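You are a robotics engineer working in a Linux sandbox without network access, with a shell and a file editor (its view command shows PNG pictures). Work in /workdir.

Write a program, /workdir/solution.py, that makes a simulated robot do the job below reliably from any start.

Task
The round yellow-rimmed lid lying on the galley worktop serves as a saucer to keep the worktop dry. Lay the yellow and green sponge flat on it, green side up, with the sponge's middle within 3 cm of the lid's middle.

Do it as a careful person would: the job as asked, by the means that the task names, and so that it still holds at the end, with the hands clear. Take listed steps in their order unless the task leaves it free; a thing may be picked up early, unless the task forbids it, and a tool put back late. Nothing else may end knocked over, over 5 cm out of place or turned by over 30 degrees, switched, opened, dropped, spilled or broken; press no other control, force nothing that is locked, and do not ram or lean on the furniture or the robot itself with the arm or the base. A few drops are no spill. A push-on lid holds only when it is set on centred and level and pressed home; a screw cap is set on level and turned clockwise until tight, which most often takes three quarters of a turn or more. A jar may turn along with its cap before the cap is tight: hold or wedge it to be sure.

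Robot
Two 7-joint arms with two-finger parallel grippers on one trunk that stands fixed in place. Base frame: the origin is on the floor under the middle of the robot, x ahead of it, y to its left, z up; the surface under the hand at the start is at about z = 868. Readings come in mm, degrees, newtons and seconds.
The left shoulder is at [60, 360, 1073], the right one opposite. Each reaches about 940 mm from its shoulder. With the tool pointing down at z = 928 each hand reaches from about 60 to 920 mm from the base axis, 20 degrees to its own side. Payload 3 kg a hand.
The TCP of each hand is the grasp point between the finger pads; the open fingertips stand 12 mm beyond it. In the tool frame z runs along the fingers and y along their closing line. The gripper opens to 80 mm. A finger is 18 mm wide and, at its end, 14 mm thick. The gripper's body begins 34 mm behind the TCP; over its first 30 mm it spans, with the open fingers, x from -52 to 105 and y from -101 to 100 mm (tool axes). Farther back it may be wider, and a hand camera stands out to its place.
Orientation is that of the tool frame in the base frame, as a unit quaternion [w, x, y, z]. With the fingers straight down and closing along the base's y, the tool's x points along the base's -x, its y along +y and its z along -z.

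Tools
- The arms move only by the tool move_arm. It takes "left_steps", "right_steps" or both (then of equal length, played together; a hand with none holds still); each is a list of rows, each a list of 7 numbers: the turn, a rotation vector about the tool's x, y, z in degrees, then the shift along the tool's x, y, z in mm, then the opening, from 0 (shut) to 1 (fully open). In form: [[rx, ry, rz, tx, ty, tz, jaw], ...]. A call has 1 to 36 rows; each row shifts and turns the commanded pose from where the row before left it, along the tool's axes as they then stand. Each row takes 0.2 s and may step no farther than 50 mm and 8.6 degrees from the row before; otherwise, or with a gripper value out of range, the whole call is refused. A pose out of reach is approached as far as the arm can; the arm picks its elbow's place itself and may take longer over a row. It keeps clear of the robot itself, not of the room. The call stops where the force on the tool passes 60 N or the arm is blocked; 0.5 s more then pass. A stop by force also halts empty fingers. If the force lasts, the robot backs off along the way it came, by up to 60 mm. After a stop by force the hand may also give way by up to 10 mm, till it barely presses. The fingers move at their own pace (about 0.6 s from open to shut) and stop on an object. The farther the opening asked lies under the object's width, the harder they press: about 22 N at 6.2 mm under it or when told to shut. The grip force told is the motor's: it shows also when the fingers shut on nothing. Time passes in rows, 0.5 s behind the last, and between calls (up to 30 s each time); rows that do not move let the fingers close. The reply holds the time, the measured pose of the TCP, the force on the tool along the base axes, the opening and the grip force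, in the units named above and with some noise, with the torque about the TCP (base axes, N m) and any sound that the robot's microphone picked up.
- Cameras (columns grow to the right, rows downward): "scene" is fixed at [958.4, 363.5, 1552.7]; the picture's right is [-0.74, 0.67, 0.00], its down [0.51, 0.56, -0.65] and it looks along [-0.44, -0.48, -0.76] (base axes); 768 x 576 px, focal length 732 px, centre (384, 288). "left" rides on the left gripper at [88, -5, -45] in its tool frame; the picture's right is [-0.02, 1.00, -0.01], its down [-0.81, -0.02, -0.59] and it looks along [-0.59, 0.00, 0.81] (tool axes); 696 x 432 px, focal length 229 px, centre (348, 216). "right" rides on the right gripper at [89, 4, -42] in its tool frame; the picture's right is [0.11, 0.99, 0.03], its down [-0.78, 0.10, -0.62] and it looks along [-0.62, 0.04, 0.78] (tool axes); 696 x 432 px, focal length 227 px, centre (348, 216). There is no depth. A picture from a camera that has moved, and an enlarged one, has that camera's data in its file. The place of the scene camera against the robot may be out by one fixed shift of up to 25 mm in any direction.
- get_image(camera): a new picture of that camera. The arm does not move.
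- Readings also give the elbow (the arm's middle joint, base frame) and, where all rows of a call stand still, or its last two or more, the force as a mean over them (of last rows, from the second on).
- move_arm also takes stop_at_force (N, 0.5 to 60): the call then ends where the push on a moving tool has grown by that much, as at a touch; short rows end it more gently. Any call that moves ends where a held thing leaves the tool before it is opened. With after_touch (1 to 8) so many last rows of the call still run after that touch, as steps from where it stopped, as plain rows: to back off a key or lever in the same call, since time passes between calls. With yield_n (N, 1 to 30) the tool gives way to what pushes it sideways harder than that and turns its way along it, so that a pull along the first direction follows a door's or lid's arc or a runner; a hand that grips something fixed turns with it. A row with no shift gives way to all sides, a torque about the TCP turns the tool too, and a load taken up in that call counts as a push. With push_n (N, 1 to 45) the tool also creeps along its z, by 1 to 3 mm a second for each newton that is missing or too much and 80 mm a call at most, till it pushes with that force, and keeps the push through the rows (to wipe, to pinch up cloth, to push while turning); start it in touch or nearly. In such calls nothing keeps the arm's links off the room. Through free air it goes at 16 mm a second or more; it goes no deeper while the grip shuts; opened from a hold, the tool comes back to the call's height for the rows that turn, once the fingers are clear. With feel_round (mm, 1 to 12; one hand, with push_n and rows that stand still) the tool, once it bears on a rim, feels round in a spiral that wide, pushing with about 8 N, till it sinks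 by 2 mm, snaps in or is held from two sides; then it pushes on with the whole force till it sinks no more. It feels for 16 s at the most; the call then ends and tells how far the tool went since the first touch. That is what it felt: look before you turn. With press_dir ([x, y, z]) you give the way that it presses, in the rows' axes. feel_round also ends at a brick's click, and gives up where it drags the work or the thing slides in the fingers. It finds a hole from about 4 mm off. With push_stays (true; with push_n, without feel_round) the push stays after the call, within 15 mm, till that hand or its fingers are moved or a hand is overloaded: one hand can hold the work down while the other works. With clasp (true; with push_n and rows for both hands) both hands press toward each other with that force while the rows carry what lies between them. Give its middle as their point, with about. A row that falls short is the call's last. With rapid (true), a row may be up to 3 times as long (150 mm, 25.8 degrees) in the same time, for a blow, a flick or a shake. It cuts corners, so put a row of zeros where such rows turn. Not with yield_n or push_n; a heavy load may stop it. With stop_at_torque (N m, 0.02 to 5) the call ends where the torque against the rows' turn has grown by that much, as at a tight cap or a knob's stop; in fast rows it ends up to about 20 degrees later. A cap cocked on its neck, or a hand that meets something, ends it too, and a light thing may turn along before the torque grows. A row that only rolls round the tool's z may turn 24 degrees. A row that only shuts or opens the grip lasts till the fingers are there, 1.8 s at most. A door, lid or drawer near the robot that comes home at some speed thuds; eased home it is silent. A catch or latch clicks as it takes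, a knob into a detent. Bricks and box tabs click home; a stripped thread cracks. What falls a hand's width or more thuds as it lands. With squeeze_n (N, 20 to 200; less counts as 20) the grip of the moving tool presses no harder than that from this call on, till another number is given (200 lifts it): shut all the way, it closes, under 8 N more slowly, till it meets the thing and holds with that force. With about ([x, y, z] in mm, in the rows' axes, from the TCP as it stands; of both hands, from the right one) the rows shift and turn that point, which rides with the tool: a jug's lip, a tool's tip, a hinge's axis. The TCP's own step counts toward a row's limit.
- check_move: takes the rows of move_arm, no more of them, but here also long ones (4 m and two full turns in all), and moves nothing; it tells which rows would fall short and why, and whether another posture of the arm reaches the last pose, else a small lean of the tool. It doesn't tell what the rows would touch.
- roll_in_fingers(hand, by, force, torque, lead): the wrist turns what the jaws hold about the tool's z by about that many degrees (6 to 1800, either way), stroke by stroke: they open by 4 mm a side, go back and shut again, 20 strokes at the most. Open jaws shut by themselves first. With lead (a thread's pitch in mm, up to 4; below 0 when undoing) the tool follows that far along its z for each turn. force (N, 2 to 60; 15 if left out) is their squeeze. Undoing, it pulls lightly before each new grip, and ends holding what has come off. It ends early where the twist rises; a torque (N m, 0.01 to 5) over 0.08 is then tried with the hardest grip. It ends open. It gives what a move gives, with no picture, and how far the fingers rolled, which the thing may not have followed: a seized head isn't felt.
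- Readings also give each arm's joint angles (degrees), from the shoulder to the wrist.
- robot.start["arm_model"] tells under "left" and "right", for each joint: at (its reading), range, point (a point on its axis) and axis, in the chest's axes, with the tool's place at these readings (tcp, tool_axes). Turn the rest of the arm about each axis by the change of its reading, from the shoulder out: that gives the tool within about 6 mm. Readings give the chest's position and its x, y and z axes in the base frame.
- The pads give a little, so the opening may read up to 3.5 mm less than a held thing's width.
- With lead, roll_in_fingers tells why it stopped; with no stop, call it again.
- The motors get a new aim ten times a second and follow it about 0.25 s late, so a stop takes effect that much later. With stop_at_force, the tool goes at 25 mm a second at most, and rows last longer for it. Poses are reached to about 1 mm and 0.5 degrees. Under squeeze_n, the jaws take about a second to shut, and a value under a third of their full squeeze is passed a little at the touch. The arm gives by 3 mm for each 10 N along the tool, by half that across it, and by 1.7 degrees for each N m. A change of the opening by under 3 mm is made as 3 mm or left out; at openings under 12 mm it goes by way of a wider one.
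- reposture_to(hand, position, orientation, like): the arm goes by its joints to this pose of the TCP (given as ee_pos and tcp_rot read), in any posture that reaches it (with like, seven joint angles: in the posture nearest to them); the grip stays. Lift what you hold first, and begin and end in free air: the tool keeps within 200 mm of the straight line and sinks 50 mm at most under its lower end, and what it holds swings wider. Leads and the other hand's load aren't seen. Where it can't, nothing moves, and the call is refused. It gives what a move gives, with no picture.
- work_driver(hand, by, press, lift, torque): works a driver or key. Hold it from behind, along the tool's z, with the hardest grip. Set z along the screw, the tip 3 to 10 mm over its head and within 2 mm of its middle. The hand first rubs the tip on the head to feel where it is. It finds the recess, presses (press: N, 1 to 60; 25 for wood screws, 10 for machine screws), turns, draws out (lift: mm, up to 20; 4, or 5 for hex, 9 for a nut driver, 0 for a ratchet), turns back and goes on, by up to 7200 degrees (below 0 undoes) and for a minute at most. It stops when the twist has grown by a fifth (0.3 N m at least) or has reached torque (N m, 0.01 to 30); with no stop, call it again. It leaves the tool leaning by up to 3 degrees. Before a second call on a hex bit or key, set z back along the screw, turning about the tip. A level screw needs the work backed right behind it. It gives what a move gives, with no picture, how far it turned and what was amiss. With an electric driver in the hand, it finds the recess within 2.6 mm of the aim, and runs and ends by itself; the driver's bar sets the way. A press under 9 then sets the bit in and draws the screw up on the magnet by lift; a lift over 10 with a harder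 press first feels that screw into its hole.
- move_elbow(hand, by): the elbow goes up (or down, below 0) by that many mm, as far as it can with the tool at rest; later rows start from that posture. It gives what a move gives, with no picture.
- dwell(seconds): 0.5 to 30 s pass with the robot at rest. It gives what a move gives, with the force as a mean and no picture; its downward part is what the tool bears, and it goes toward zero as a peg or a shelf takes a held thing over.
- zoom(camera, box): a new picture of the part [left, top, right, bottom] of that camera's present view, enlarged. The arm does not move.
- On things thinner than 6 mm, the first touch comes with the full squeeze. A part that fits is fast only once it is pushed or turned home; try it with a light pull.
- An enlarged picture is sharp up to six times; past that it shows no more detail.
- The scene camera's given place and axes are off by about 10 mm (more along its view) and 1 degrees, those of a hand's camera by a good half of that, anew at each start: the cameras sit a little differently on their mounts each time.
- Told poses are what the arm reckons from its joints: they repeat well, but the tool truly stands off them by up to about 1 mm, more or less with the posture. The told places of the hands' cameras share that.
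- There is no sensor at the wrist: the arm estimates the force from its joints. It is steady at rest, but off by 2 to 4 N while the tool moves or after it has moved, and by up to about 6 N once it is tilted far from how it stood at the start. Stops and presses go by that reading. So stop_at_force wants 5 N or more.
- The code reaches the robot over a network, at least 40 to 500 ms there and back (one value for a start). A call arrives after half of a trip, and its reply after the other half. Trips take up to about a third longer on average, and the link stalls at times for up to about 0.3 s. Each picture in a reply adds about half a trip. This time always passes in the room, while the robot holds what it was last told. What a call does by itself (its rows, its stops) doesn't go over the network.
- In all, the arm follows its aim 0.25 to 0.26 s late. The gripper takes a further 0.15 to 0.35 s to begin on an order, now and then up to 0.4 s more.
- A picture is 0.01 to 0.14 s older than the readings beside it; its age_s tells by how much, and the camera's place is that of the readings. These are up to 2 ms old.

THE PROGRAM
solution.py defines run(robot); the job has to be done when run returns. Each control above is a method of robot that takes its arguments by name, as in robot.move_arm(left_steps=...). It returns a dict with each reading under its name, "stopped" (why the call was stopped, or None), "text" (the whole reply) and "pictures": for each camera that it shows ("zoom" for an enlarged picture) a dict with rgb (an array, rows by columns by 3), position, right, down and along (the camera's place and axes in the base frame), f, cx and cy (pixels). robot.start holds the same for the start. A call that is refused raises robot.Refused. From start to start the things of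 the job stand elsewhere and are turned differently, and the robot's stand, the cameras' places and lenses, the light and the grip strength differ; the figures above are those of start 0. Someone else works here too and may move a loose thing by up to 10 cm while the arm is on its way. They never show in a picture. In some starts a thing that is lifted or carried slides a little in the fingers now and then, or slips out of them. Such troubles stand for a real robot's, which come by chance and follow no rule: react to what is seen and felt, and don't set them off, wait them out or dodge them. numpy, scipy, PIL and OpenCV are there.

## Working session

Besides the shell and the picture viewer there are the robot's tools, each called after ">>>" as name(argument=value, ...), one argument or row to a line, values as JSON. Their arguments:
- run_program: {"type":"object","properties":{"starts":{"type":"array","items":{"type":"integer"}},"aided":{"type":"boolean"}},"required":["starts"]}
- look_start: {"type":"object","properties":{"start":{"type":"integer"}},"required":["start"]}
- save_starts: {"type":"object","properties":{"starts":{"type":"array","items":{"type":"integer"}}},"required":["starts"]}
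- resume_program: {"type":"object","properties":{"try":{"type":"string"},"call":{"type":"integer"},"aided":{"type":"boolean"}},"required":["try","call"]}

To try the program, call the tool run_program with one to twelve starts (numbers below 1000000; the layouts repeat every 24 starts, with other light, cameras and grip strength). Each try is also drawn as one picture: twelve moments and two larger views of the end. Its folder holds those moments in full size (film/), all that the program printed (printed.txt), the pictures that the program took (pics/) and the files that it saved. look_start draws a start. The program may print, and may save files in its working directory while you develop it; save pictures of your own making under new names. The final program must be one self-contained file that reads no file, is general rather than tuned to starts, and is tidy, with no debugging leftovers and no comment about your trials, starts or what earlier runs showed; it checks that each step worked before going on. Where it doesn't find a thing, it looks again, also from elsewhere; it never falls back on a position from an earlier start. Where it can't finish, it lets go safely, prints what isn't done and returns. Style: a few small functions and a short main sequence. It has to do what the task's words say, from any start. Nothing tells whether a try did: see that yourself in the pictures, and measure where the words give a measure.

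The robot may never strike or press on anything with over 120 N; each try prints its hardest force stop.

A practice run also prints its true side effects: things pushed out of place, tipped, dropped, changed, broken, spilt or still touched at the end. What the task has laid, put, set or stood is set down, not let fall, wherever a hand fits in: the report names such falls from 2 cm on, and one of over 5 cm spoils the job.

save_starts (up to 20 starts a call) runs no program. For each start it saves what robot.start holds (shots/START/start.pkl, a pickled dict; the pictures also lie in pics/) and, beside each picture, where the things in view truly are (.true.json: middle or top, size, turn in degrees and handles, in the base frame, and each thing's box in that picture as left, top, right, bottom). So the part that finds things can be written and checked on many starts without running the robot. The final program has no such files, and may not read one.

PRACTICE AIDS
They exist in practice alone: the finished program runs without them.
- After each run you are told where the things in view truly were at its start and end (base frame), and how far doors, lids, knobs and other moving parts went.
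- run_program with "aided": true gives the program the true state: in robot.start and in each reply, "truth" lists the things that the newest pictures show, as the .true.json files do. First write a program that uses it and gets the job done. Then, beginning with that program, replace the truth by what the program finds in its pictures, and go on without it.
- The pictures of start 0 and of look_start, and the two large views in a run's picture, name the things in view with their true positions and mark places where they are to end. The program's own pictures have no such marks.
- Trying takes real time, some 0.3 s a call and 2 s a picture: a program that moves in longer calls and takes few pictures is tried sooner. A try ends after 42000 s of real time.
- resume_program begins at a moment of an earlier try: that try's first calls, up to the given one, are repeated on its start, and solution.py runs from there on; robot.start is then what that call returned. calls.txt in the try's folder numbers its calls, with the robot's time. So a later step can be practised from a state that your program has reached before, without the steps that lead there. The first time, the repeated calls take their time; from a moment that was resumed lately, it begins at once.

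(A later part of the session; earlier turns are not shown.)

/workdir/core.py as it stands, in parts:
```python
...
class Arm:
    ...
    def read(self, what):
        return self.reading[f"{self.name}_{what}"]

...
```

```bash
cd /workdir && cat core.py
```

```text
"""Lay the sponge, green side up, on the middle of the yellow-rimmed lid.

Lengths are in mm, angles in degrees. Places on level planes are complex numbers x + iy.
"""
from collections import namedtuple
from itertools import product

import cv2
import numpy as np
from scipy.ndimage import binary_opening, distance_transform_edt
from scipy.optimize import least_squares
from scipy.spatial.transform import Rotation

ATTEMPTS = 8
NEAR_ENOUGH = 18        # measured distance of the two middles that counts as done
OPENING = 80
SQUEEZE = 0.68          # finger gap as a share of the sponge's width
GRIP_DEPTH = 5          # TCP below the middle of the green layer
LIFT = 30               # carries the sponge clear of the lid's rim
TRAVEL_HEIGHT = 320     # TCP above the worktop, clear of what stands on it
VIEWING = 75            # the hand looks at the sponge from this far back
STRETCH = 712           # usable distance from shoulder to wrist
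LOOKOUTS = [(470, 300, 0), (620, 200, 70), (480, 190, 40), (620, 320, 60)]   # ahead, aside, higher
CELL = 5
GRID = np.add.outer(np.arange(300, 1250, CELL), 1j * np.arange(-800, 800, CELL))

# Balls that cover the hand, its camera and the wrist: x, y, z in tool axes, and radius.
HAND = np.array([[0, -72, -65, 34], [0, 72, -65, 34], [0, 0, -65, 54], [88, 0, -45, 24],
                 [0, -48, 0, 14], [0, 48, 0, 14], [0, 0, -130, 70], [0, 0, -220, 60]])
# Ways to hold the sponge, plainest first: the tool's lean, and how far behind the middle it grips.
HOLDS = [(0, 0), (10, 0), (16, 8), (19, 20), (-15, -8), (-30, -18), (-40, -24), (-47, -28)]
SKEWS = (0, -10, 10)    # how far the fingers may stand askew to the sponge as they take it

# heading: the level direction that the hand camera faces; lean: how far the fingers point that way.
Pose = namedtuple("Pose", "place z heading lean")
Lid = namedtuple("Lid", "place z radius")                       # z: half way up its rim
Sponge = namedtuple("Sponge", "place z heading length width")   # z: middle of the green layer
Scene = namedtuple("Scene", "worktop lid sponge bare room")
Plan = namedtuple("Plan", "arm heading lean behind skew spot")  # spot: None for the lid


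class Setback(Exception):
    """A step did not work out; the job has to be looked at anew."""


# ---------------------------------------------------------------- geometry

def point(thing):
    return np.array([thing.place.real, thing.place.imag, thing.z])


def pairs(places):
    return np.c_[places.real, places.imag].astype(np.float32)


def direction(heading):
    return np.exp(1j * np.radians(heading))


def nearest_turn(angle, to, period):
    return to + (angle - to + period / 2) % period - period / 2


def tool_axes(pose):
    return Rotation.from_euler("ZY", [pose.heading, 180 - pose.lean], degrees=True).as_matrix()


def raised(pose, by):
    return pose._replace(z=pose.z + by)


def drawn_back(pose, by):
    x, y, z = point(pose) - by * tool_axes(pose)[:, 2]
    return pose._replace(place=complex(x, y), z=z)


def between(start, end, count):
    return [Pose(*(a + (b - a) * k / count for a, b in zip(start, end))) for k in range(1, count + 1)]


def rows(start, end, gap, step, turn):
    """Rows that lead from one pose to the other in steps no larger than those given."""
    swing = np.hypot(end.heading - start.heading, end.lean - start.lean)
    count = int(max(np.linalg.norm(point(end) - point(start)) / step, swing / turn)) + 1
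    poses = [start] + between(start, end, count)
    return [[*Rotation.from_matrix(tool_axes(a).T @ tool_axes(b)).as_rotvec(degrees=True).tolist(),
             *((point(b) - point(a)) @ tool_axes(a)).tolist(), float(gap / OPENING)]
            for a, b in zip(poses, poses[1:])]


def meeting_height(sightings):
    """The height at which the lines of sight of (view, thing) pairs come nearest to each other."""
    eyes = np.array([view.eye for view, _ in sightings])
    rays = np.array([point(thing) for _, thing in sightings]) - eyes
    slopes = rays[:, :2] / rays[:, 2:]
    feet = eyes[:, :2] - slopes * eyes[:, 2:]
    slopes -= slopes.mean(0)
    return -np.sum(slopes * feet) / np.sum(slopes ** 2)


# ---------------------------------------------------------------- seeing

class View:
    """One picture, freed of its colour cast, with its camera."""

    def __init__(self, picture):
        self.eye = np.array(picture["position"], float)
        self.axes = np.array([picture[k] for k in ("right", "down", "along")], float)
        self.f = picture["f"]
        self.centre = np.array([picture["cx"], picture["cy"]]) - 0.5
        rgb = cv2.GaussianBlur(picture["rgb"].astype(np.float32) + 1, (0, 0), 0.8)
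        self.grey = rgb.mean(2)
        self.rgb = rgb / np.median((rgb / self.grey[..., None])[self.grey >= np.median(self.grey)], 0)
        self.hue, self.saturation, _ = cv2.split(cv2.cvtColor(self.rgb / 255, cv2.COLOR_RGB2HSV))

    def coloured(self, hues, saturation):
        return (self.hue > hues[0]) & (self.hue < hues[1]) & (self.saturation > saturation)

    def rays(self, pixels):
        return np.c_[(pixels - self.centre) / self.f, np.ones(len(pixels))] @ self.axes

    def on_plane(self, pixels, z):
        rays = self.rays(pixels)
        points = self.eye + rays * (z - self.eye[2]) / np.minimum(rays[:, 2:], -0.02)
        return points[:, 0] + 1j * points[:, 1]

    def pixels(self, places, z):
        local = (np.stack([places.real, places.imag, np.full(places.shape, z)], -1) - self.eye) @ self.axes.T
        return np.rint(local[..., :2] * self.f / np.maximum(local[..., 2:], 1) + self.centre).astype(np.int32)

    def sample(self, mask, places, z):
        """The mask's values where these places show; False outside the picture."""
        column, row = np.moveaxis(np.clip(self.pixels(places, z), -1, mask.shape[::-1]) + 1, -1, 0)
        return np.pad(mask, 1)[row, column]


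def outlines(mask, least_area):
    """The outer outlines of the mask's larger patches."""
    cross = cv2.getStructuringElement(cv2.MORPH_CROSS, (3, 3))
    mask = cv2.morphologyEx(mask.astype(np.uint8), cv2.MORPH_OPEN, cross)
    found = cv2.findContours(mask, cv2.RETR_LIST, cv2.CHAIN_APPROX_NONE)[0]
    return [c[:, 0] for c in found if -cv2.contourArea(c, oriented=True) > least_area]


def silhouette(view, sponge, margin):
    """The pixels that the sponge covers, its yellow sides included."""
    corner = complex(sponge.length / 2 + margin, sponge.width / 2 + margin)
    corners = sponge.place + direction(sponge.heading) * np.outer([1, -1], [corner, corner.conjugate()]).ravel()
    box = np.vstack([view.pixels(corners, z) for z in (sponge.z, sponge.z - 0.42 * sponge.width)])
    return cv2.fillConvexPoly(np.zeros(view.grey.shape, np.uint8), cv2.convexHull(box), 1) > 0


def circles_along(edge, radii):
    """Middles and radii of circles that follow stretches of a closed outline."""
    n = len(edge)
    first = np.arange(0, n, max(1, n // 60))[:, None]
    a, b, c = (edge[(first + k * n // np.array([3, 5, 8, 14])) % n].ravel() for k in range(3))
    w = (c - b) / (a - b + 1e-6)
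    inward = (a - b) * (w - abs(w) ** 2) / (2j * w.imag + 1e-9)
    sizes = np.clip(abs(inward), *radii)
    return b + sizes * direction(np.angle(inward, deg=True)), sizes


def fit_circle(edge, middle, radius, radii):
    """Refine a circle on those points of the outlines that lie near it."""
    near = edge[abs(abs(edge - middle) - radius) < 0.1 * radius] - middle
    x, y, radius = least_squares(lambda c: abs(near - complex(*c[:2])) - c[2], [0, 0, radius], loss="soft_l1",
                                 bounds=([-15, -15, radii[0]], [15, 15, radii[1]])).x
    return middle + complex(x, y), radius


def see_lid(view, z, radii, least_share, sponge=None):
    """The yellow and orange ring, taken to lie at height z, if that share of it shows."""
    warm = view.coloured((5, 70), 0.37)
    if sponge:
        warm &= ~silhouette(view, sponge, 0)
    edges = [view.on_plane(outline, z) for outline in outlines(warm, 25)]
    if not edges:
        return None
    middles, sizes = map(np.concatenate, zip(*(circles_along(edge, radii) for edge in edges)))
    spokes = sizes[:, None] * direction(np.arange(0, 360, 7.5))
    bands = [view.sample(mask, middles[:, None] + k * spokes, z)
             for mask, k in ((~warm, 0.58), (warm, 0.88), (~warm, 1.12))]
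    shares = np.all(bands, 0).mean(1)
    best = shares.argmax()
    if shares[best] < least_share:
        return None
    middle, radius = fit_circle(np.concatenate(edges), middles[best], sizes[best], radii)
    return Lid(middle, z, radius)


def see_sponge(view, z):
    """The green oblong of a sponge's size, taken to lie at height z, if it shows whole."""
    sponge, least_fill = None, 0.8
    for outline in outlines(view.coloured((95, 178), 0.17), 80):
        edge = pairs(view.on_plane(outline, z))
        middle, (length, width), heading = cv2.minAreaRect(edge)
        if length < width:
            length, width, heading = width, length, heading + 90
        if 68 < length < 125 and 44 < width < 85 and cv2.contourArea(edge) > least_fill * length * width:
            least_fill = cv2.contourArea(edge) / (length * width)
            sponge = Sponge(complex(*middle), z, heading, length, width)
    return sponge


def see_camera_error(view, tool, gap):
    """How far a hand camera sits off its told place (tool axes), judged by the dark finger pads."""
    axes = tool_axes(tool)
    told = (view.eye - point(tool)) @ axes
    contrast = cv2.morphologyEx(np.log(view.grey), cv2.MORPH_GRADIENT, np.ones((5, 5)))
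    pads, sharpest = {}, {True: 0.2, False: 0.2}
    for outline in (o for level in np.geomspace(15, 120, 22) for o in outlines(view.grey < level, 400)):
        rays = view.rays(outline) @ axes
        slopes = rays[:, 1:] / np.maximum(-rays[:, :1], 0.1)
        y, z = (told[1:] + slopes * told[0]).T
        side, sharpness = y.mean() > 0, np.percentile(contrast[outline[:, 1], outline[:, 0]], 35)
        solid = cv2.contourArea(outline) > 0.94 * cv2.contourArea(cv2.convexHull(outline))
        placed = 22 < abs(y.mean()) < 72 and -12 < z.max() < 48
        if solid and placed and 12 < np.ptp(y) < 30 and 10 < np.ptp(z) < 35 and sharpness > sharpest[side]:
            pads[side], sharpest[side] = slopes, sharpness
    tips = [slopes[:, 1].max() for slopes in pads.values()]
    if len(pads) < 2 or np.ptp(tips) > 0.05:
        return None
    # The pads' far inner edges lie at x = -9, the near edges of their tips at x = 9, z = 12.
    inner = pads[True][:, 0].min()
    depth = gap / (inner - pads[False][:, 0].max())
    return np.array([depth - 9, gap / 2 - inner * depth, 12 - np.mean(tips) * (depth - 18)]) - told


def see_bare_worktop(view, worktop, lid, sponge):
    """The cells of GRID that show smooth worktop round the lid and the sponge, or these two."""
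    shade = np.log(cv2.GaussianBlur(view.rgb, (0, 0), 1) + 20)
    edges = np.hypot(*np.gradient(shade, axis=(0, 1))).max(2) > 0.028
    plain = cv2.dilate(edges.astype(np.uint8), np.ones((3, 3))) == 0
    smooth = view.sample(plain | silhouette(view, sponge, 22), GRID, worktop)
    smooth |= abs(GRID - lid.place) < lid.radius + 25
    patches = cv2.connectedComponents((distance_transform_edt(smooth, CELL) > 35).astype(np.uint8))[1]
    ours = patches[(abs(GRID - lid.place) < 20) | (abs(GRID - sponge.place) < 20)]
    return distance_transform_edt(~np.isin(patches, ours[ours > 0]), CELL) <= 40


def map_worktop(views, lid, sponge):
    """The scene, with each cell's distance from the bare worktop's bounds and from what stands on it."""
    worktop = lid.z - rim_height(lid) / 2
    bare = np.any([see_bare_worktop(view, worktop, lid, sponge) for view in views], 0)
    whole = np.zeros(GRID.shape, np.uint8)
    cv2.fillConvexPoly(whole, cv2.convexHull(cv2.findNonZero(bare.astype(np.uint8))), 1)
    beyond_front_edge = np.cumsum(distance_transform_edt(whole, CELL) > 25, 0) > 0
    taken = binary_opening(beyond_front_edge & ~bare, np.ones((5, 5)))
    return Scene(worktop, lid, sponge, distance_transform_edt(bare, CELL), distance_transform_edt(~taken, CELL))


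def rim_height(lid):
    return 0.16 * lid.radius


def see_known_lid(view, lid, sponge=None):
    """Find a lid of known height and size, which may be moved or partly covered."""
    play = 0.18 if view.eye[2] - lid.z < 200 else 0.001     # from close by, its size tells its distance
    seen = see_lid(view, lid.z, lid.radius * np.array([1 - play, 1 + play]), 0.3, sponge)
    eye = complex(*view.eye[:2])
    return seen and lid._replace(place=eye + (seen.place - eye) * lid.radius / seen.radius)


def see_both(view, lid):
    """The lid and the sponge, which lies on the worktop or on the lid, if one view shows both."""
    sponge = see_sponge(view, lid.z + 0.39 * lid.radius)
    lid = sponge and see_known_lid(view, lid, sponge)
    if lid and abs(sponge.place - lid.place) < lid.radius:
        sponge = see_sponge(view, sponge.z + rim_height(lid))
    return lid and sponge and (lid, sponge)


# ---------------------------------------------------------------- moving

class Arm:
    """One arm with its gripper and its hand camera."""

    def __init__(self, robot, name):
        self.robot, self.name, self.reading = robot, name, robot.start
        model = robot.start["arm_model"][name]
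        self.shoulder = robot.start["chest position"] + model["point"][0] @ np.array(robot.start["chest axes"])
        self.roll_range = np.sort(np.sign(model["axis"][6][2]) * np.array(model["range"][6]))
        self.heading, self.gap, self.loaded = 0.0, OPENING, False
        self.camera_errors = []
        self.corrected(robot.start)

    def read(self, what):
        return self.reading[f"{self.name}_{what}"]

    def axes(self):
        return Rotation.from_quat(np.roll(self.read("tcp_rot"), -1)).as_matrix()

    def pose(self):
        (x, y, z), axes = self.read("ee_pos"), self.axes()
        self.heading = nearest_turn(np.degrees(np.arctan2(-axes[0, 1], axes[1, 1])), self.heading, 360)
        return Pose(complex(x, y), z, self.heading, np.degrees(np.arctan2(-axes[2, 0], -axes[2, 2])))

    def play(self, steps, **options):
        """Run rows in calls that turn less than half way round; tell why they stopped, if so."""
        for first in range(0, len(steps), 20):
            self.reading = self.robot.move_arm(**{f"{self.name}_steps": steps[first:first + 20]}, **options)
            self.pose()
            if self.reading["stopped"]:
                return self.reading["stopped"]
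        return None

    def move(self, goal, step=35, **options):
        """Go straight to the pose and make sure that the tool is there."""
        for _ in range(3):
            start = self.pose()
            steps = rows(start, goal, self.gap, step, 8)
            askew = Rotation.from_matrix(self.axes().T @ tool_axes(start)).as_rotvec(degrees=True)
            if np.linalg.norm(askew) > 1:
                steps.insert(0, [*np.clip(askew, -4, 4).tolist(), 0, 0, 0, steps[0][6]])
< truncated lines 317-321 >
...)
            if np.linalg.norm(point(self.pose()) - point(goal)) < 5 and abs(self.heading - goal.heading) < 3:
                return
        raise Setback(f"the {self.name} arm fell short of its goal")

    def set_gap(self, gap):
        self.gap, self.loaded = gap, False
        self.play([[0, 0, 0, 0, 0, 0, float(gap / OPENING)]])
        self.reading = self.robot.dwell(seconds=0.5)

    def pinches(self):
        return self.read("grip_force") > 1.5

    def look(self):
        return self.corrected(self.robot.get_image(camera=self.name))

    def corrected(self, reply):
        """The hand camera's view, its place corrected by how the open fingers show in it."""
        view, tool = View(reply["pictures"][self.name]), self.pose()
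        error = see_camera_error(view, tool, self.read("finger_gap")) if self.gap == OPENING else None
        if error is not None:
            self.camera_errors.append(error)
        if self.camera_errors:
            view.eye += tool_axes(tool) @ np.median(self.camera_errors, 0)
        return view

    def bearing(self, place):
        return np.angle(place - complex(*self.shoulder[:2]), deg=True)

    def stretch(self, pose):
        """Distance from shoulder to wrist, which lies 207 behind the TCP and 88 off the tool's axis."""
        along = tool_axes(pose)[:, 2]
        span = point(pose) - 207 * along - self.shoulder
        return np.hypot(span @ along, np.linalg.norm(np.cross(span, along)) - 88)

    def within_reach(self, pose):
        """The pose, drawn toward the shoulder as far as that is needed."""
        inward = -5 * direction(self.bearing(pose.place))
        nearer = (pose._replace(place=pose.place + k * inward) for k in range(100))
        return next((p for p in nearer if self.stretch(p) <= STRETCH), pose)

    def may_reach(self, pose):
        roll = pose.heading - self.bearing(pose.place)
        return self.roll_range[0] + 5 < roll < self.roll_range[1] - 5 and self.stretch(pose) <= STRETCH

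    def can_follow(self, poses):
        steps = [row for a, b in zip([self.pose()] + poses, poses) for row in rows(a, b, self.gap, 250, 60)]
        return "fall short" not in self.robot.check_move(**{f"{self.name}_steps": steps})["text"]

    def lookout(self, z, where=LOOKOUTS[0]):
        """A pose out of the other arm's way, from which the fingers hide none of the worktop."""
        side, (ahead, aside, higher) = np.sign(self.shoulder[1]), where
        return Pose(complex(ahead, side * aside), z + higher, -15 * side, 15)

    def way_to(self, pose, worktop):
        """The way from the lookout to a pose: turn, cross over high up, come down."""
        high = self.within_reach(pose._replace(z=worktop + TRAVEL_HEIGHT))
        return [self.lookout(high.z)._replace(heading=pose.heading, lean=0), high, pose]

    def standing_back(self, pose):
        return self.within_reach(drawn_back(pose, VIEWING))


# ---------------------------------------------------------------- planning

def clearance(scene, poses):
    """The least level distance of the hand, at these poses, from what else stands on the worktop."""
    balls = np.array([point(pose) + HAND[:, :3] @ tool_axes(pose).T for pose in poses])
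    cells = np.rint((balls[..., :2] - pairs(GRID[0, :1])) / CELL).astype(int)
    cells = np.clip(cells, 0, np.array(GRID.shape) - 1)
    return (scene.room[cells[..., 0], cells[..., 1]] - HAND[:, 3]).min()


def crowding(scene, poses):
    room = clearance(scene, poses)
    return np.inf if room < 0 else max(0, 60 - room) ** 2 / 10


def strain(arm, pose):
    return max(0, arm.stretch(pose) - STRETCH + 25)


def beside(arm, scene, pose, by):
    """The pose shifted along the fingers' closing line, to the side with more room and reach."""
    sides = [pose._replace(place=pose.place + side * by * direction(pose.heading)) for side in (1j, -1j)]
    return arm.within_reach(max(sides, key=lambda p: min(clearance(scene, [p]), 80) - strain(arm, p) / 2))


def approach(arm, scene, aim):
    """The way to two places, side by side, from which the hand camera measures the sponge."""
    front = arm.standing_back(aim)
    return arm.way_to(beside(arm, scene, front, 60), scene.worktop) + [front]


def effort(arm, scene, aim):
    """A rating of the way to a pose at the sponge: small if plain, roomy and well in reach."""
    _, high, side, front = approach(arm, scene, aim)
    way = between(high, side, 2) + [front] + between(front, aim, 2)
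    return crowding(scene, way) + strain(arm, aim) + 1.5 * abs(aim.lean) + abs(aim.heading) / 5


def grip_pose(sponge, plan):
    heading = nearest_turn(sponge.heading, plan.heading, 180)
    return Pose(sponge.place - plan.behind * direction(heading), sponge.z - GRIP_DEPTH, heading + plan.skew, plan.lean)


def set_downs(scene, plan, grip):
    """Rated poses that lay the sponge flat on the plan's spot or on the lid, best first."""
    spot, rise = (scene.lid.place, rim_height(scene.lid)) if plan.spot is None else (plan.spot, 0)
    rated = []
    for heading in grip.heading + np.arange(-120, 121, 15):
        pose = Pose(spot - plan.behind * direction(heading), grip.z + rise, heading, grip.lean)
        way = between(raised(grip, LIFT), pose._replace(z=grip.z + LIFT), 5)
        if all(map(plan.arm.may_reach, [pose] + way)):
            rated.append((crowding(scene, way) + strain(plan.arm, pose) + abs(heading - grip.heading) / 10, pose))
    return sorted((r for r in rated if np.isfinite(r[0])), key=lambda r: r[0])


def best_possible(rated):
    """Of (rating, arm, poses, choice) entries, the best choice whose poses the arm can follow."""
    ranked = sorted((r for r in rated if np.isfinite(r[0])), key=lambda r: r[0])
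    return next((choice for _, arm, poses, choice in ranked[:20] if arm.can_follow(poses)), None)


def plan_carry(arms, scene, spot):
    """The plainest and roomiest way for one arm to carry the sponge to the spot, if there is any."""
    rated = []
    for arm, half_turns, (lean, behind), skew in product(arms, range(-2, 3), HOLDS, SKEWS):
        plan = Plan(arm, scene.sponge.heading + 180 * half_turns, lean, behind, skew, spot)
        grip = grip_pose(scene.sponge, plan)
        if arm.may_reach(grip) and arm.may_reach(raised(grip, LIFT)):
            rating = effort(arm, scene, grip) + 6 * abs(skew)
            way = approach(arm, scene, grip) + [grip, raised(grip, LIFT)]
            rated += [(rating + more, arm, way + [raised(pose, LIFT), pose], plan)
                      for more, pose in set_downs(scene, plan, grip)[:1]]
    return best_possible(rated)


def handy_spot(arms, scene, within):
    """The bare, roomy place near the sponge that these arms reach best, if not where it lies."""
    far = np.max([abs(GRID - complex(*arm.shoulder[:2])) for arm in arms], 0) + 2 * np.maximum(0, 180 - scene.room)
    away = abs(GRID - scene.sponge.place)
    good = (scene.bare > 70) & (abs(GRID - scene.lid.place) > scene.lid.radius + 70) & (away > 30) & (away < within)
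    if not good.any():
        raise Setback("there is no free place to move the sponge to")
    return GRID[good][far[good].argmin()]


def plan_pull(arms, scene):
    """An arm, the pose in which its shut fingertips dent the sponge, and the shift to a handier place."""
    arm = min(arms, key=lambda a: abs(scene.sponge.place - complex(*a.shoulder[:2])))
    shift = handy_spot([arm], scene, 110) - scene.sponge.place
    rated = []
    for heading, lean in product(range(-240, 241, 10), (0, -25, -40, -52)):
        touch = Pose(scene.sponge.place + 10 * shift / abs(shift), scene.sponge.z + 9, heading, lean)
        way = [raised(touch, LIFT), touch, touch._replace(place=touch.place + shift)]
        if all(map(arm.may_reach, way)):
            rating = effort(arm, scene, touch) + crowding(scene, way)
            rated.append((rating, arm, approach(arm, scene, touch) + way, (arm, touch, shift)))
    return best_possible(rated)


# ---------------------------------------------------------------- the job

def calibrate(arm, height):
    """Look from one place after another till the finger pads have stood out against what is behind."""
    for where in LOOKOUTS:
        if not arm.camera_errors:
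            arm.move(arm.lookout(height, where))
            arm.look()


def measure_lid(robot, views, guess):
    """The lid with its height, from two cameras that see it; the scene camera stands in for one."""
    def sighted(some):
        return [(view, lid) for view in some if (lid := see_lid(view, guess, (35, 95), 0.6))]

    sightings = sighted(views)
    if len(sightings) == 1:
        sightings += sighted([View(robot.get_image(camera="scene")["pictures"]["scene"])])
    if len(sightings) < 2:
        return None
    return see_lid(sightings[0][0], meeting_height(sightings), (45, 75), 0.6)


def survey(robot, arms, height, lid):
    """Find lid and sponge from the lookouts, or from other places if they do not show there."""
    for arm in arms:
        calibrate(arm, height)
    for where in LOOKOUTS:
        for arm in arms:
            arm.move(arm.lookout(height, where))
        views = [arm.look() for arm in arms]
        lid = lid or measure_lid(robot, views, height - TRAVEL_HEIGHT)
        sightings = [both for view in views if lid and (both := see_both(view, lid))]
        if sightings and all(abs(seen[0].place - seen[-1].place) < 35 for seen in zip(*sightings)):
            means = (seen[0]._replace(place=np.mean([s.place for s in seen])) for seen in zip(*sightings))
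            return map_worktop(views, *means)
    raise Setback("no sponge with its green side up is in sight" if lid else "the lid is not in sight")


def measure_sponge(arm, scene, aim):
    """Bring the hand before the sponge and find its place and height from two close views."""
    turned, high, *stops = approach(arm, scene, aim)
    arm.move(turned)
    arm.move(high)
    sightings = []
    for pose in stops:
        arm.move(pose)
        view = arm.look()
        seen = see_sponge(view, scene.sponge.z)
        if not seen or abs(seen.place - scene.sponge.place) > 30:
            raise Setback("the sponge is not where it was")
        sightings.append((view, seen))
    z = meeting_height(sightings)
    first, second = (see_sponge(view, z) for view, _ in sightings)
    if abs(z - scene.sponge.z) > 15 or not (first and second) or abs(first.place - second.place) > 5:
        raise Setback("two views of the sponge disagree")
    return second


def pick_up(scene, plan):
    """Take the sponge across its width; give the pose in which it was taken."""
    arm = plan.arm
    sponge = measure_sponge(arm, scene, grip_pose(scene.sponge, plan))
    grip = grip_pose(sponge, plan)
    arm.move(drawn_back(grip, 40))
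    arm.move(grip, 5, stop_at_force=9)
    arm.set_gap(SQUEEZE * sponge.width)
    if not arm.pinches():
        raise Setback("the fingers missed the sponge")
    arm.loaded = True
    return grip


def find_lid_again(arms, arm, scene):
    """The lid as the carrying hand or the other one sees it, or else as it shows from a step aside."""
    for watcher in sorted(arms, key=lambda a: a is not arm):
        if lid := see_known_lid(watcher.look(), scene.lid):
            return lid
    arm.move(beside(arm, scene, arm.pose(), 80), 20)
    if lid := see_known_lid(arm.look(), scene.lid):
        return lid
    raise Setback("the lid is no longer in sight")


def carry(arms, scene, plan, grip):
    """Bring the sponge over its spot, following the lid if it has moved; give the pose to lay it in."""
    arm = plan.arm
    arm.move(raised(grip, LIFT), 10)
    for _ in range(4):
        here = grip._replace(place=arm.pose().place, heading=arm.heading)
        pose = best_possible((rating, arm, [raised(p, LIFT), p], p) for rating, p in set_downs(scene, plan, here))
        if pose is None:
            raise Setback("this arm has no clear way to the lid")
        over = pose._replace(z=grip.z + LIFT)
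        arm.move(over, 20)
        lid = find_lid_again(arms, arm, scene) if plan.spot is None else scene.lid
        if abs(lid.place - scene.lid.place) < 12:
            arm.move(over, 20)
            return pose
        scene = scene._replace(lid=lid)
    raise Setback("the views of the lid disagree")


def lay_down(arm, pose):
    """Lower the sponge till it rests, and let go."""
    arm.play(rows(arm.pose(), raised(pose, -2), arm.gap, 4, 8), stop_at_force=8)
    arm.set_gap(OPENING)


def transfer(arms, scene, plan):
    """Carry the plan out; a sponge that cannot be delivered is laid back where it was."""
    arm = plan.arm
    grip = pick_up(scene, plan)
    try:
        lay_down(arm, carry(arms, scene, plan, grip))
    finally:
        if arm.loaded and arm.pinches():
            arm.move(raised(grip, LIFT), 20)
            lay_down(arm, grip)


def pull(scene, arm, touch, shift):
    """Slide the sponge under the shut fingertips to where it can be gripped."""
    sponge = measure_sponge(arm, scene, touch)
    touch = raised(touch._replace(place=touch.place + sponge.place - scene.sponge.place), sponge.z - scene.sponge.z)
    arm.set_gap(14)
    arm.move(arm.within_reach(raised(touch, LIFT)))
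    arm.move(arm.within_reach(touch), 5, stop_at_force=25)
    arm.move(touch._replace(place=touch.place + shift), 5, stop_at_force=25)
    arm.move(raised(arm.pose(), LIFT))


def withdraw(arm, worktop):
    """Open the fingers and take a lowered hand up and back, clear of everything."""
    if arm.gap < OPENING:
        arm.set_gap(OPENING)
    if arm.pose().z < worktop + 200:
        for pose in reversed(arm.way_to(arm.standing_back(arm.pose()), worktop)):
            arm.move(pose)


def advance(arms, scene):
    """Lay the sponge on the lid; failing that, bring it to where an arm can do so next."""
    try:
        if plan := plan_carry(arms, scene, None) or plan_carry(arms, scene, handy_spot(arms, scene, np.inf)):
            transfer(arms, scene, plan)
        elif stroke := plan_pull(arms, scene):
            pull(scene, *stroke)
        else:
            raise Setback("no arm has a clear way to the sponge")
    finally:
        for arm in arms:
            withdraw(arm, scene.worktop)


def run(robot):
    arms = [Arm(robot, "left"), Arm(robot, "right")]
    height, lid = max(arm.pose().z for arm in arms) + 50, None
    for attempts_left in range(ATTEMPTS, -1, -1):
        try:
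            scene = survey(robot, arms, height, lid)
            height, lid = scene.worktop + TRAVEL_HEIGHT, scene.lid
            off = abs(scene.sponge.place - lid.place)
            if off < NEAR_ENOUGH:
                print(f"Done: the sponge lies green side up on the lid, {off:.0f} mm from its middle.")
                return
            if attempts_left:
                advance(arms, scene)
        except (Setback, robot.Refused) as trouble:
            print(f"Setback: {trouble}.")
    print("Not done: the sponge is not seen lying green side up on the middle of the lid.")
```

```bash
cd /workdir && cat dev/hook.py && cat dev/edit.py && ls runs | tail -40
```

```text
# ======== development logging
_T = {}
def _fmt(t):
    return type(t).__name__ + "(" + ",".join(("%.1f%+.1fj" % (v.real, v.imag) if isinstance(v, complex) else v.name if hasattr(v, "name") else "None" if v is None else "%.1f" % v) for v in t) + ")" if t else "None"
_L = open("log.txt", "w")
def _log(*a):
    print(*a, file=_L, flush=True)
class _R:
    def __init__(s, r): s._r = r; s._see(r.start)
    def _see(s, x):
        o = ""
        for t in x.get("truth", []) or []:
            c = np.array(t["centre"])
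            if t["name"] in _T and np.linalg.norm(c - _T[t["name"]]["centre"]) > 2.5: o += f" |{t['name']}->{c.astype(int).tolist()}"
            _T[t["name"]] = t
        return o
    def __getattr__(s, k):
        f = getattr(s._r, k)
        if k not in ("move_arm", "dwell", "get_image", "check_move"): return f
        def g(**a):
            x = f(**a); o = s._see(x)
            if k == "move_arm":
                h = "left" if "left_steps" in a else "right"
                _log("mv", x["time"], h[0], np.round(x[h + "_ee_pos"]).astype(int).tolist(), "gap", x[h + "_finger_gap"], x[h + "_grip_force"], "Fz", x[h + "_ft_force"][2], "j", np.round(x[h + "_joint angles"]).astype(int).tolist(), "el", np.round(x[h + "_elbow"]).astype(int).tolist(), x["stopped"] or "", o)
            elif k == "check_move":
                if "every row" not in x["text"]: _log("check", x["text"][:230])
            elif o: _log(k, o)
            return x
        return g
def _wrap(name, show):
    if name not in globals(): return
    f = globals()[name]
    def g(*a, **k):
        try: r = f(*a, **k)
        except Setback as e:
            _log("SETBACK", name, e); raise
        _log(name, show(r)); return r
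    globals()[name] = g
def _tr(n): return f"true {_T[n]['centre']} {_T[n].get('top_z', '')}" if n in _T else ""
_n = [0]
def _sv(s):
    im = np.dstack([(s.room == 0) * 200, (s.bare > 0) * 120, np.minimum(s.room, 255)]).astype(np.uint8)
    for k, t in _T.items(): cv2.circle(im, (int((t["centre"][1] + 800) / 5), int((t["centre"][0] - 300) / 5)), 3, (255, 255, 255), -1)
    _n[0] += 1; cv2.imwrite(f"map{_n[0]}.png", im[::-1, ::-1, ::-1])
    import pickle; pickle.dump((s.worktop, tuple(s.lid), tuple(s.sponge), s.bare.astype(np.float32), s.room.astype(np.float32)), open(f"scene{_n[0]}.pkl", "wb"))
    return f"{s.worktop:.1f} {_fmt(s.lid)} {_tr('lid')} {_fmt(s.sponge)} {_tr('sponge')}"
_wrap("survey", _sv)
_wrap("plan_carry", _fmt)
_wrap("plan_pull", lambda r: r and (_fmt(r[1]), np.round(r[2])))
_wrap("measure_sponge", lambda r: _fmt(r) + _tr("sponge"))
_wrap("carry", _fmt)
_wrap("see_known_lid", lambda r: _fmt(r) + _tr("lid"))
_wrap("see_camera_error", lambda r: r if r is None else r.round(1))
_run = run
def run(robot):
    _run(_R(robot))
import re
class Src:
    def __init__(s,p='/workdir/core.py'): s.p=p; s.t=open(p).read()
    def rep(s,a,b):
        assert s.t.count(a)==1,(s.t.count(a),a); s.t=s.t.replace(a,b)
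    def span(s,a,b,new):
        i=s.t.index(a); j=s.t.index(b,i) if b else len(s.t); s.t=s.t[:i]+new+s.t[j:]
    def save(s): open(s.p,'w').write(s.t)
003_start0
004_start1
004_start14
004_start16
004_start20
004_start21
004_start22
005_start10
005_start14
005_start2
005_start20
005_start21
005_start3
005_start4
005_start5
005_start6
005_start7
005_start8
005_start9
006_start107
006_start108
006_start109
006_start111
006_start112
006_start113
006_start114
006_start115
006_start118
006_start119
006_start120
006_start121
```

```bash
cd /workdir && sed -n 305,328p core.py && cat core.py dev/hook.py > solution.py && python -c "import ast;ast.parse(open('solution.py').read())" && cat runs/006_start114/log.txt | cut -c1-220 | head -60
```

```text
                return self.reading["stopped"]
        return None

    def move(self, goal, step=35, **options):
        """Go straight to the pose and make sure that the tool is there."""
        for _ in range(3):
            start = self.pose()
            steps = rows(start, goal, self.gap, step, 8)
            askew = Rotation.from_matrix(self.axes().T @ tool_axes(start)).as_rotvec(degrees=True)
            if np.linalg.norm(askew) > 1:
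                steps.insert(0, [*np.clip(askew, -4, 4).tolist(), 0, 0, 0, steps[0][6]])
            stopped = self.play(steps, **options)
            if self.loaded and not self.pinches():
                raise Setback("the sponge slipped out of the fingers")
            if stopped and "left the tool" not in stopped:
                raise Setback(f"the {self.name} arm {stopped}")
            if np.linalg.norm(point(self.pose()) - point(goal)) < 5 and abs(self.heading - goal.heading) < 3:
                return
        raise Setback(f"the {self.name} arm fell short of its goal")

    def set_gap(self, gap):
        self.gap, self.loaded = gap, False
        self.play([[0, 0, 0, 0, 0, 0, float(gap / OPENING)]])
        self.reading = self.robot.dwell(seconds=0.5)
see_camera_error [-7.9 -5.4 12. ]
see_camera_error [-4.8  2.5 -0.9]
mv 1.3 l [470, 300, 1198] gap 79.9 0.1 Fz -0.6 j [7, -36, 0, 138, 2, 63, -8] el [-56, 374, 1378]  
mv 3.0 r [470, -300, 1198] gap 79.9 0.2 Fz -0.3 j [17, -36, -8, 138, -4, 63, -4] el [-50, -406, 1377]  
see_camera_error [-7.8 -4.8 12.3]
see_camera_error [-7.   3.2  1.1]
see_known_lid Lid(729.7+20.0j,847.7,55.8)
see_known_lid Lid(727.2+20.0j,847.7,55.8)
survey 843.2 Lid(728.5+20.0j,847.7,55.8)  Sponge(621.2+328.4j,869.4,90.6,87.8,59.1) 
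plan_carry Plan(left,-89.4,0.0,0.0,0.0,None)
mv 6.3 l [470, 300, 1163] gap 79.9 0.1 Fz -0.3 j [23, -27, -12, 132, -6, 75, -76] el [2, 403, 1391]  
mv 7.5 l [561, 329, 1163] gap 79.9 0.1 Fz -0.8 j [22, -11, -17, 117, -3, 74, -83] el [84, 376, 1398]  
mv 9.4 l [561, 328, 938] gap 79.9 0.0 Fz -0.3 j [21, 4, -17, 136, 1, 41, -86] el [161, 347, 1383]  
see_camera_error None
mv 10.5 l [621, 329, 940] gap 79.9 0.0 Fz -1.0 j [19, 13, -16, 124, 5, 44, -90] el [206, 334, 1364]  
see_camera_error None
measure_sponge Sponge(627.6+322.6j,864.6,90.0,90.9,61.2)
mv 11.6 l [628, 321, 900] gap 79.9 0.0 Fz -0.6 j [18, 18, -15, 123, 7, 40, -91] el [231, 325, 1349]  
mv 13.9 l [628, 323, 859] gap 79.9 0.0 Fz -0.2 j [19, 23, -15, 123, 10, 35, -93] el [252, 317, 1334]  
mv 15.7 l [628, 323, 859] gap 42.3 6.0 Fz -0.1 j [19, 23, -15, 123, 10, 35, -93] el [252, 317, 1334] stopped in row 1 (left hand): the held thing left the tool; the commanded pose is now the measured one 
mv 18.1 l [627, 323, 890] gap 42.3 5.3 Fz -1.9 j [19, 19, -16, 123, 8, 38, -92] el [235, 322, 1346]  
mv 22.0 l [729, 20, 890] gap 42.3 5.7 Fz -1.0 j [33, 48, -8, 73, 7, 59, -66] el [311, 213, 1222]  
see_known_lid None
see_camera_error [-6.5  3.   0.8]
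see_known_lid Lid(727.1+18.4j,847.7,55.8)
mv 23.0 l [728, 20, 890] gap 42.3 5.4 Fz -1.1 j [33, 48, -8, 73, 7, 59, -66] el [310, 213, 1223]  
carry Pose(728.5+20.0j,868.5,-89.9,0.0)
mv 24.7 l [728, 20, 867] gap 42.3 6.0 Fz 1.1 j [32, 50, -8, 73, 7, 57, -66] el [315, 211, 1214]  
mv 25.9 l [728, 20, 866] gap 79.9 0.0 Fz -1.7 j [32, 50, -8, 73, 7, 57, -66] el [315, 211, 1213]  
mv 28.1 l [728, 20, 940] gap 79.9 0.1 Fz -0.2 j [32, 44, -8, 72, 6, 64, -66] el [303, 220, 1241]  
mv 30.2 l [714, 27, 1163] gap 79.9 0.1 Fz -1.4 j [31, 41, -9, 45, 6, 94, -65] el [297, 231, 1258]  
mv 33.0 l [470, 300, 1162] gap 79.9 0.0 Fz -1.1 j [28, -28, -16, 132, -8, 75, -75] el [3, 417, 1389]  
mv 35.5 l [470, 300, 1164] gap 79.9 0.1 Fz -0.5 j [11, -35, -3, 143, 0, 57, -6] el [-53, 387, 1378]  
mv 36.4 r [470, -299, 1164] gap 79.9 0.0 Fz 0.4 j [17, -36, -8, 143, -4, 58, -4] el [-49, -404, 1378]  
see_camera_error [-8.  -4.6 11.1]
see_camera_error [-6.8  3.1  0.7]
see_known_lid None
see_known_lid None
mv 37.9 l [470, 209, 1163] gap 79.9 0.0 Fz 0.7 j [14, -31, 5, 140, 2, 56, 4] el [-32, 376, 1386]  
mv 39.0 r [470, -210, 1163] gap 79.9 0.0 Fz 0.1 j [20, -31, 1, 140, -1, 56, 6] el [-26, -390, 1387]  
see_camera_error [-8.4 -5.6 12.3]
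see_camera_error [-6.4  2.8  0.5]
see_known_lid None
see_known_lid None
mv 40.5 l [540, 251, 1164] gap 79.9 0.0 Fz 0.3 j [12, -21, 0, 131, 1, 55, -3] el [26, 367, 1398]  
mv 41.6 r [540, -250, 1164] gap 79.9 0.1 Fz -0.9 j [18, -21, -5, 131, -1, 54, -1] el [28, -378, 1398]  
see_camera_error [-7.8 -4.7 12.2]
see_camera_error [-6.2  3.3  0.5]
see_known_lid None
see_known_lid None
mv 43.5 l [409, 330, 1162] gap 79.9 0.0 Fz -0.7 j [10, -48, -5, 151, -2, 62, -9] el [-118, 398, 1344]  
mv 45.0 r [410, -330, 1163] gap 79.9 0.1 Fz -0.1 j [13, -49, -8, 151, -4, 62, -6] el [-115, -413, 1343]  
see_camera_error [-7.  -4.6 12.6]
see_camera_error [-6.7  3.2  0.8]
see_known_lid None
see_known_lid None
SETBACK survey no sponge with its green side up is in sight
mv 46.3 l [470, 300, 1164] gap 79.9 0.1 Fz -0.3 j [11, -35, -3, 142, 0, 58, -6] el [-51, 386, 1379]  
mv 47.2 r [470, -300, 1163] gap 79.9 0.0 Fz -0.4 j [16, -35, -7, 143, -4, 58, -4] el [-48, -403, 1378]  
see_camera_error [-7.7 -5.3  9.8]
```

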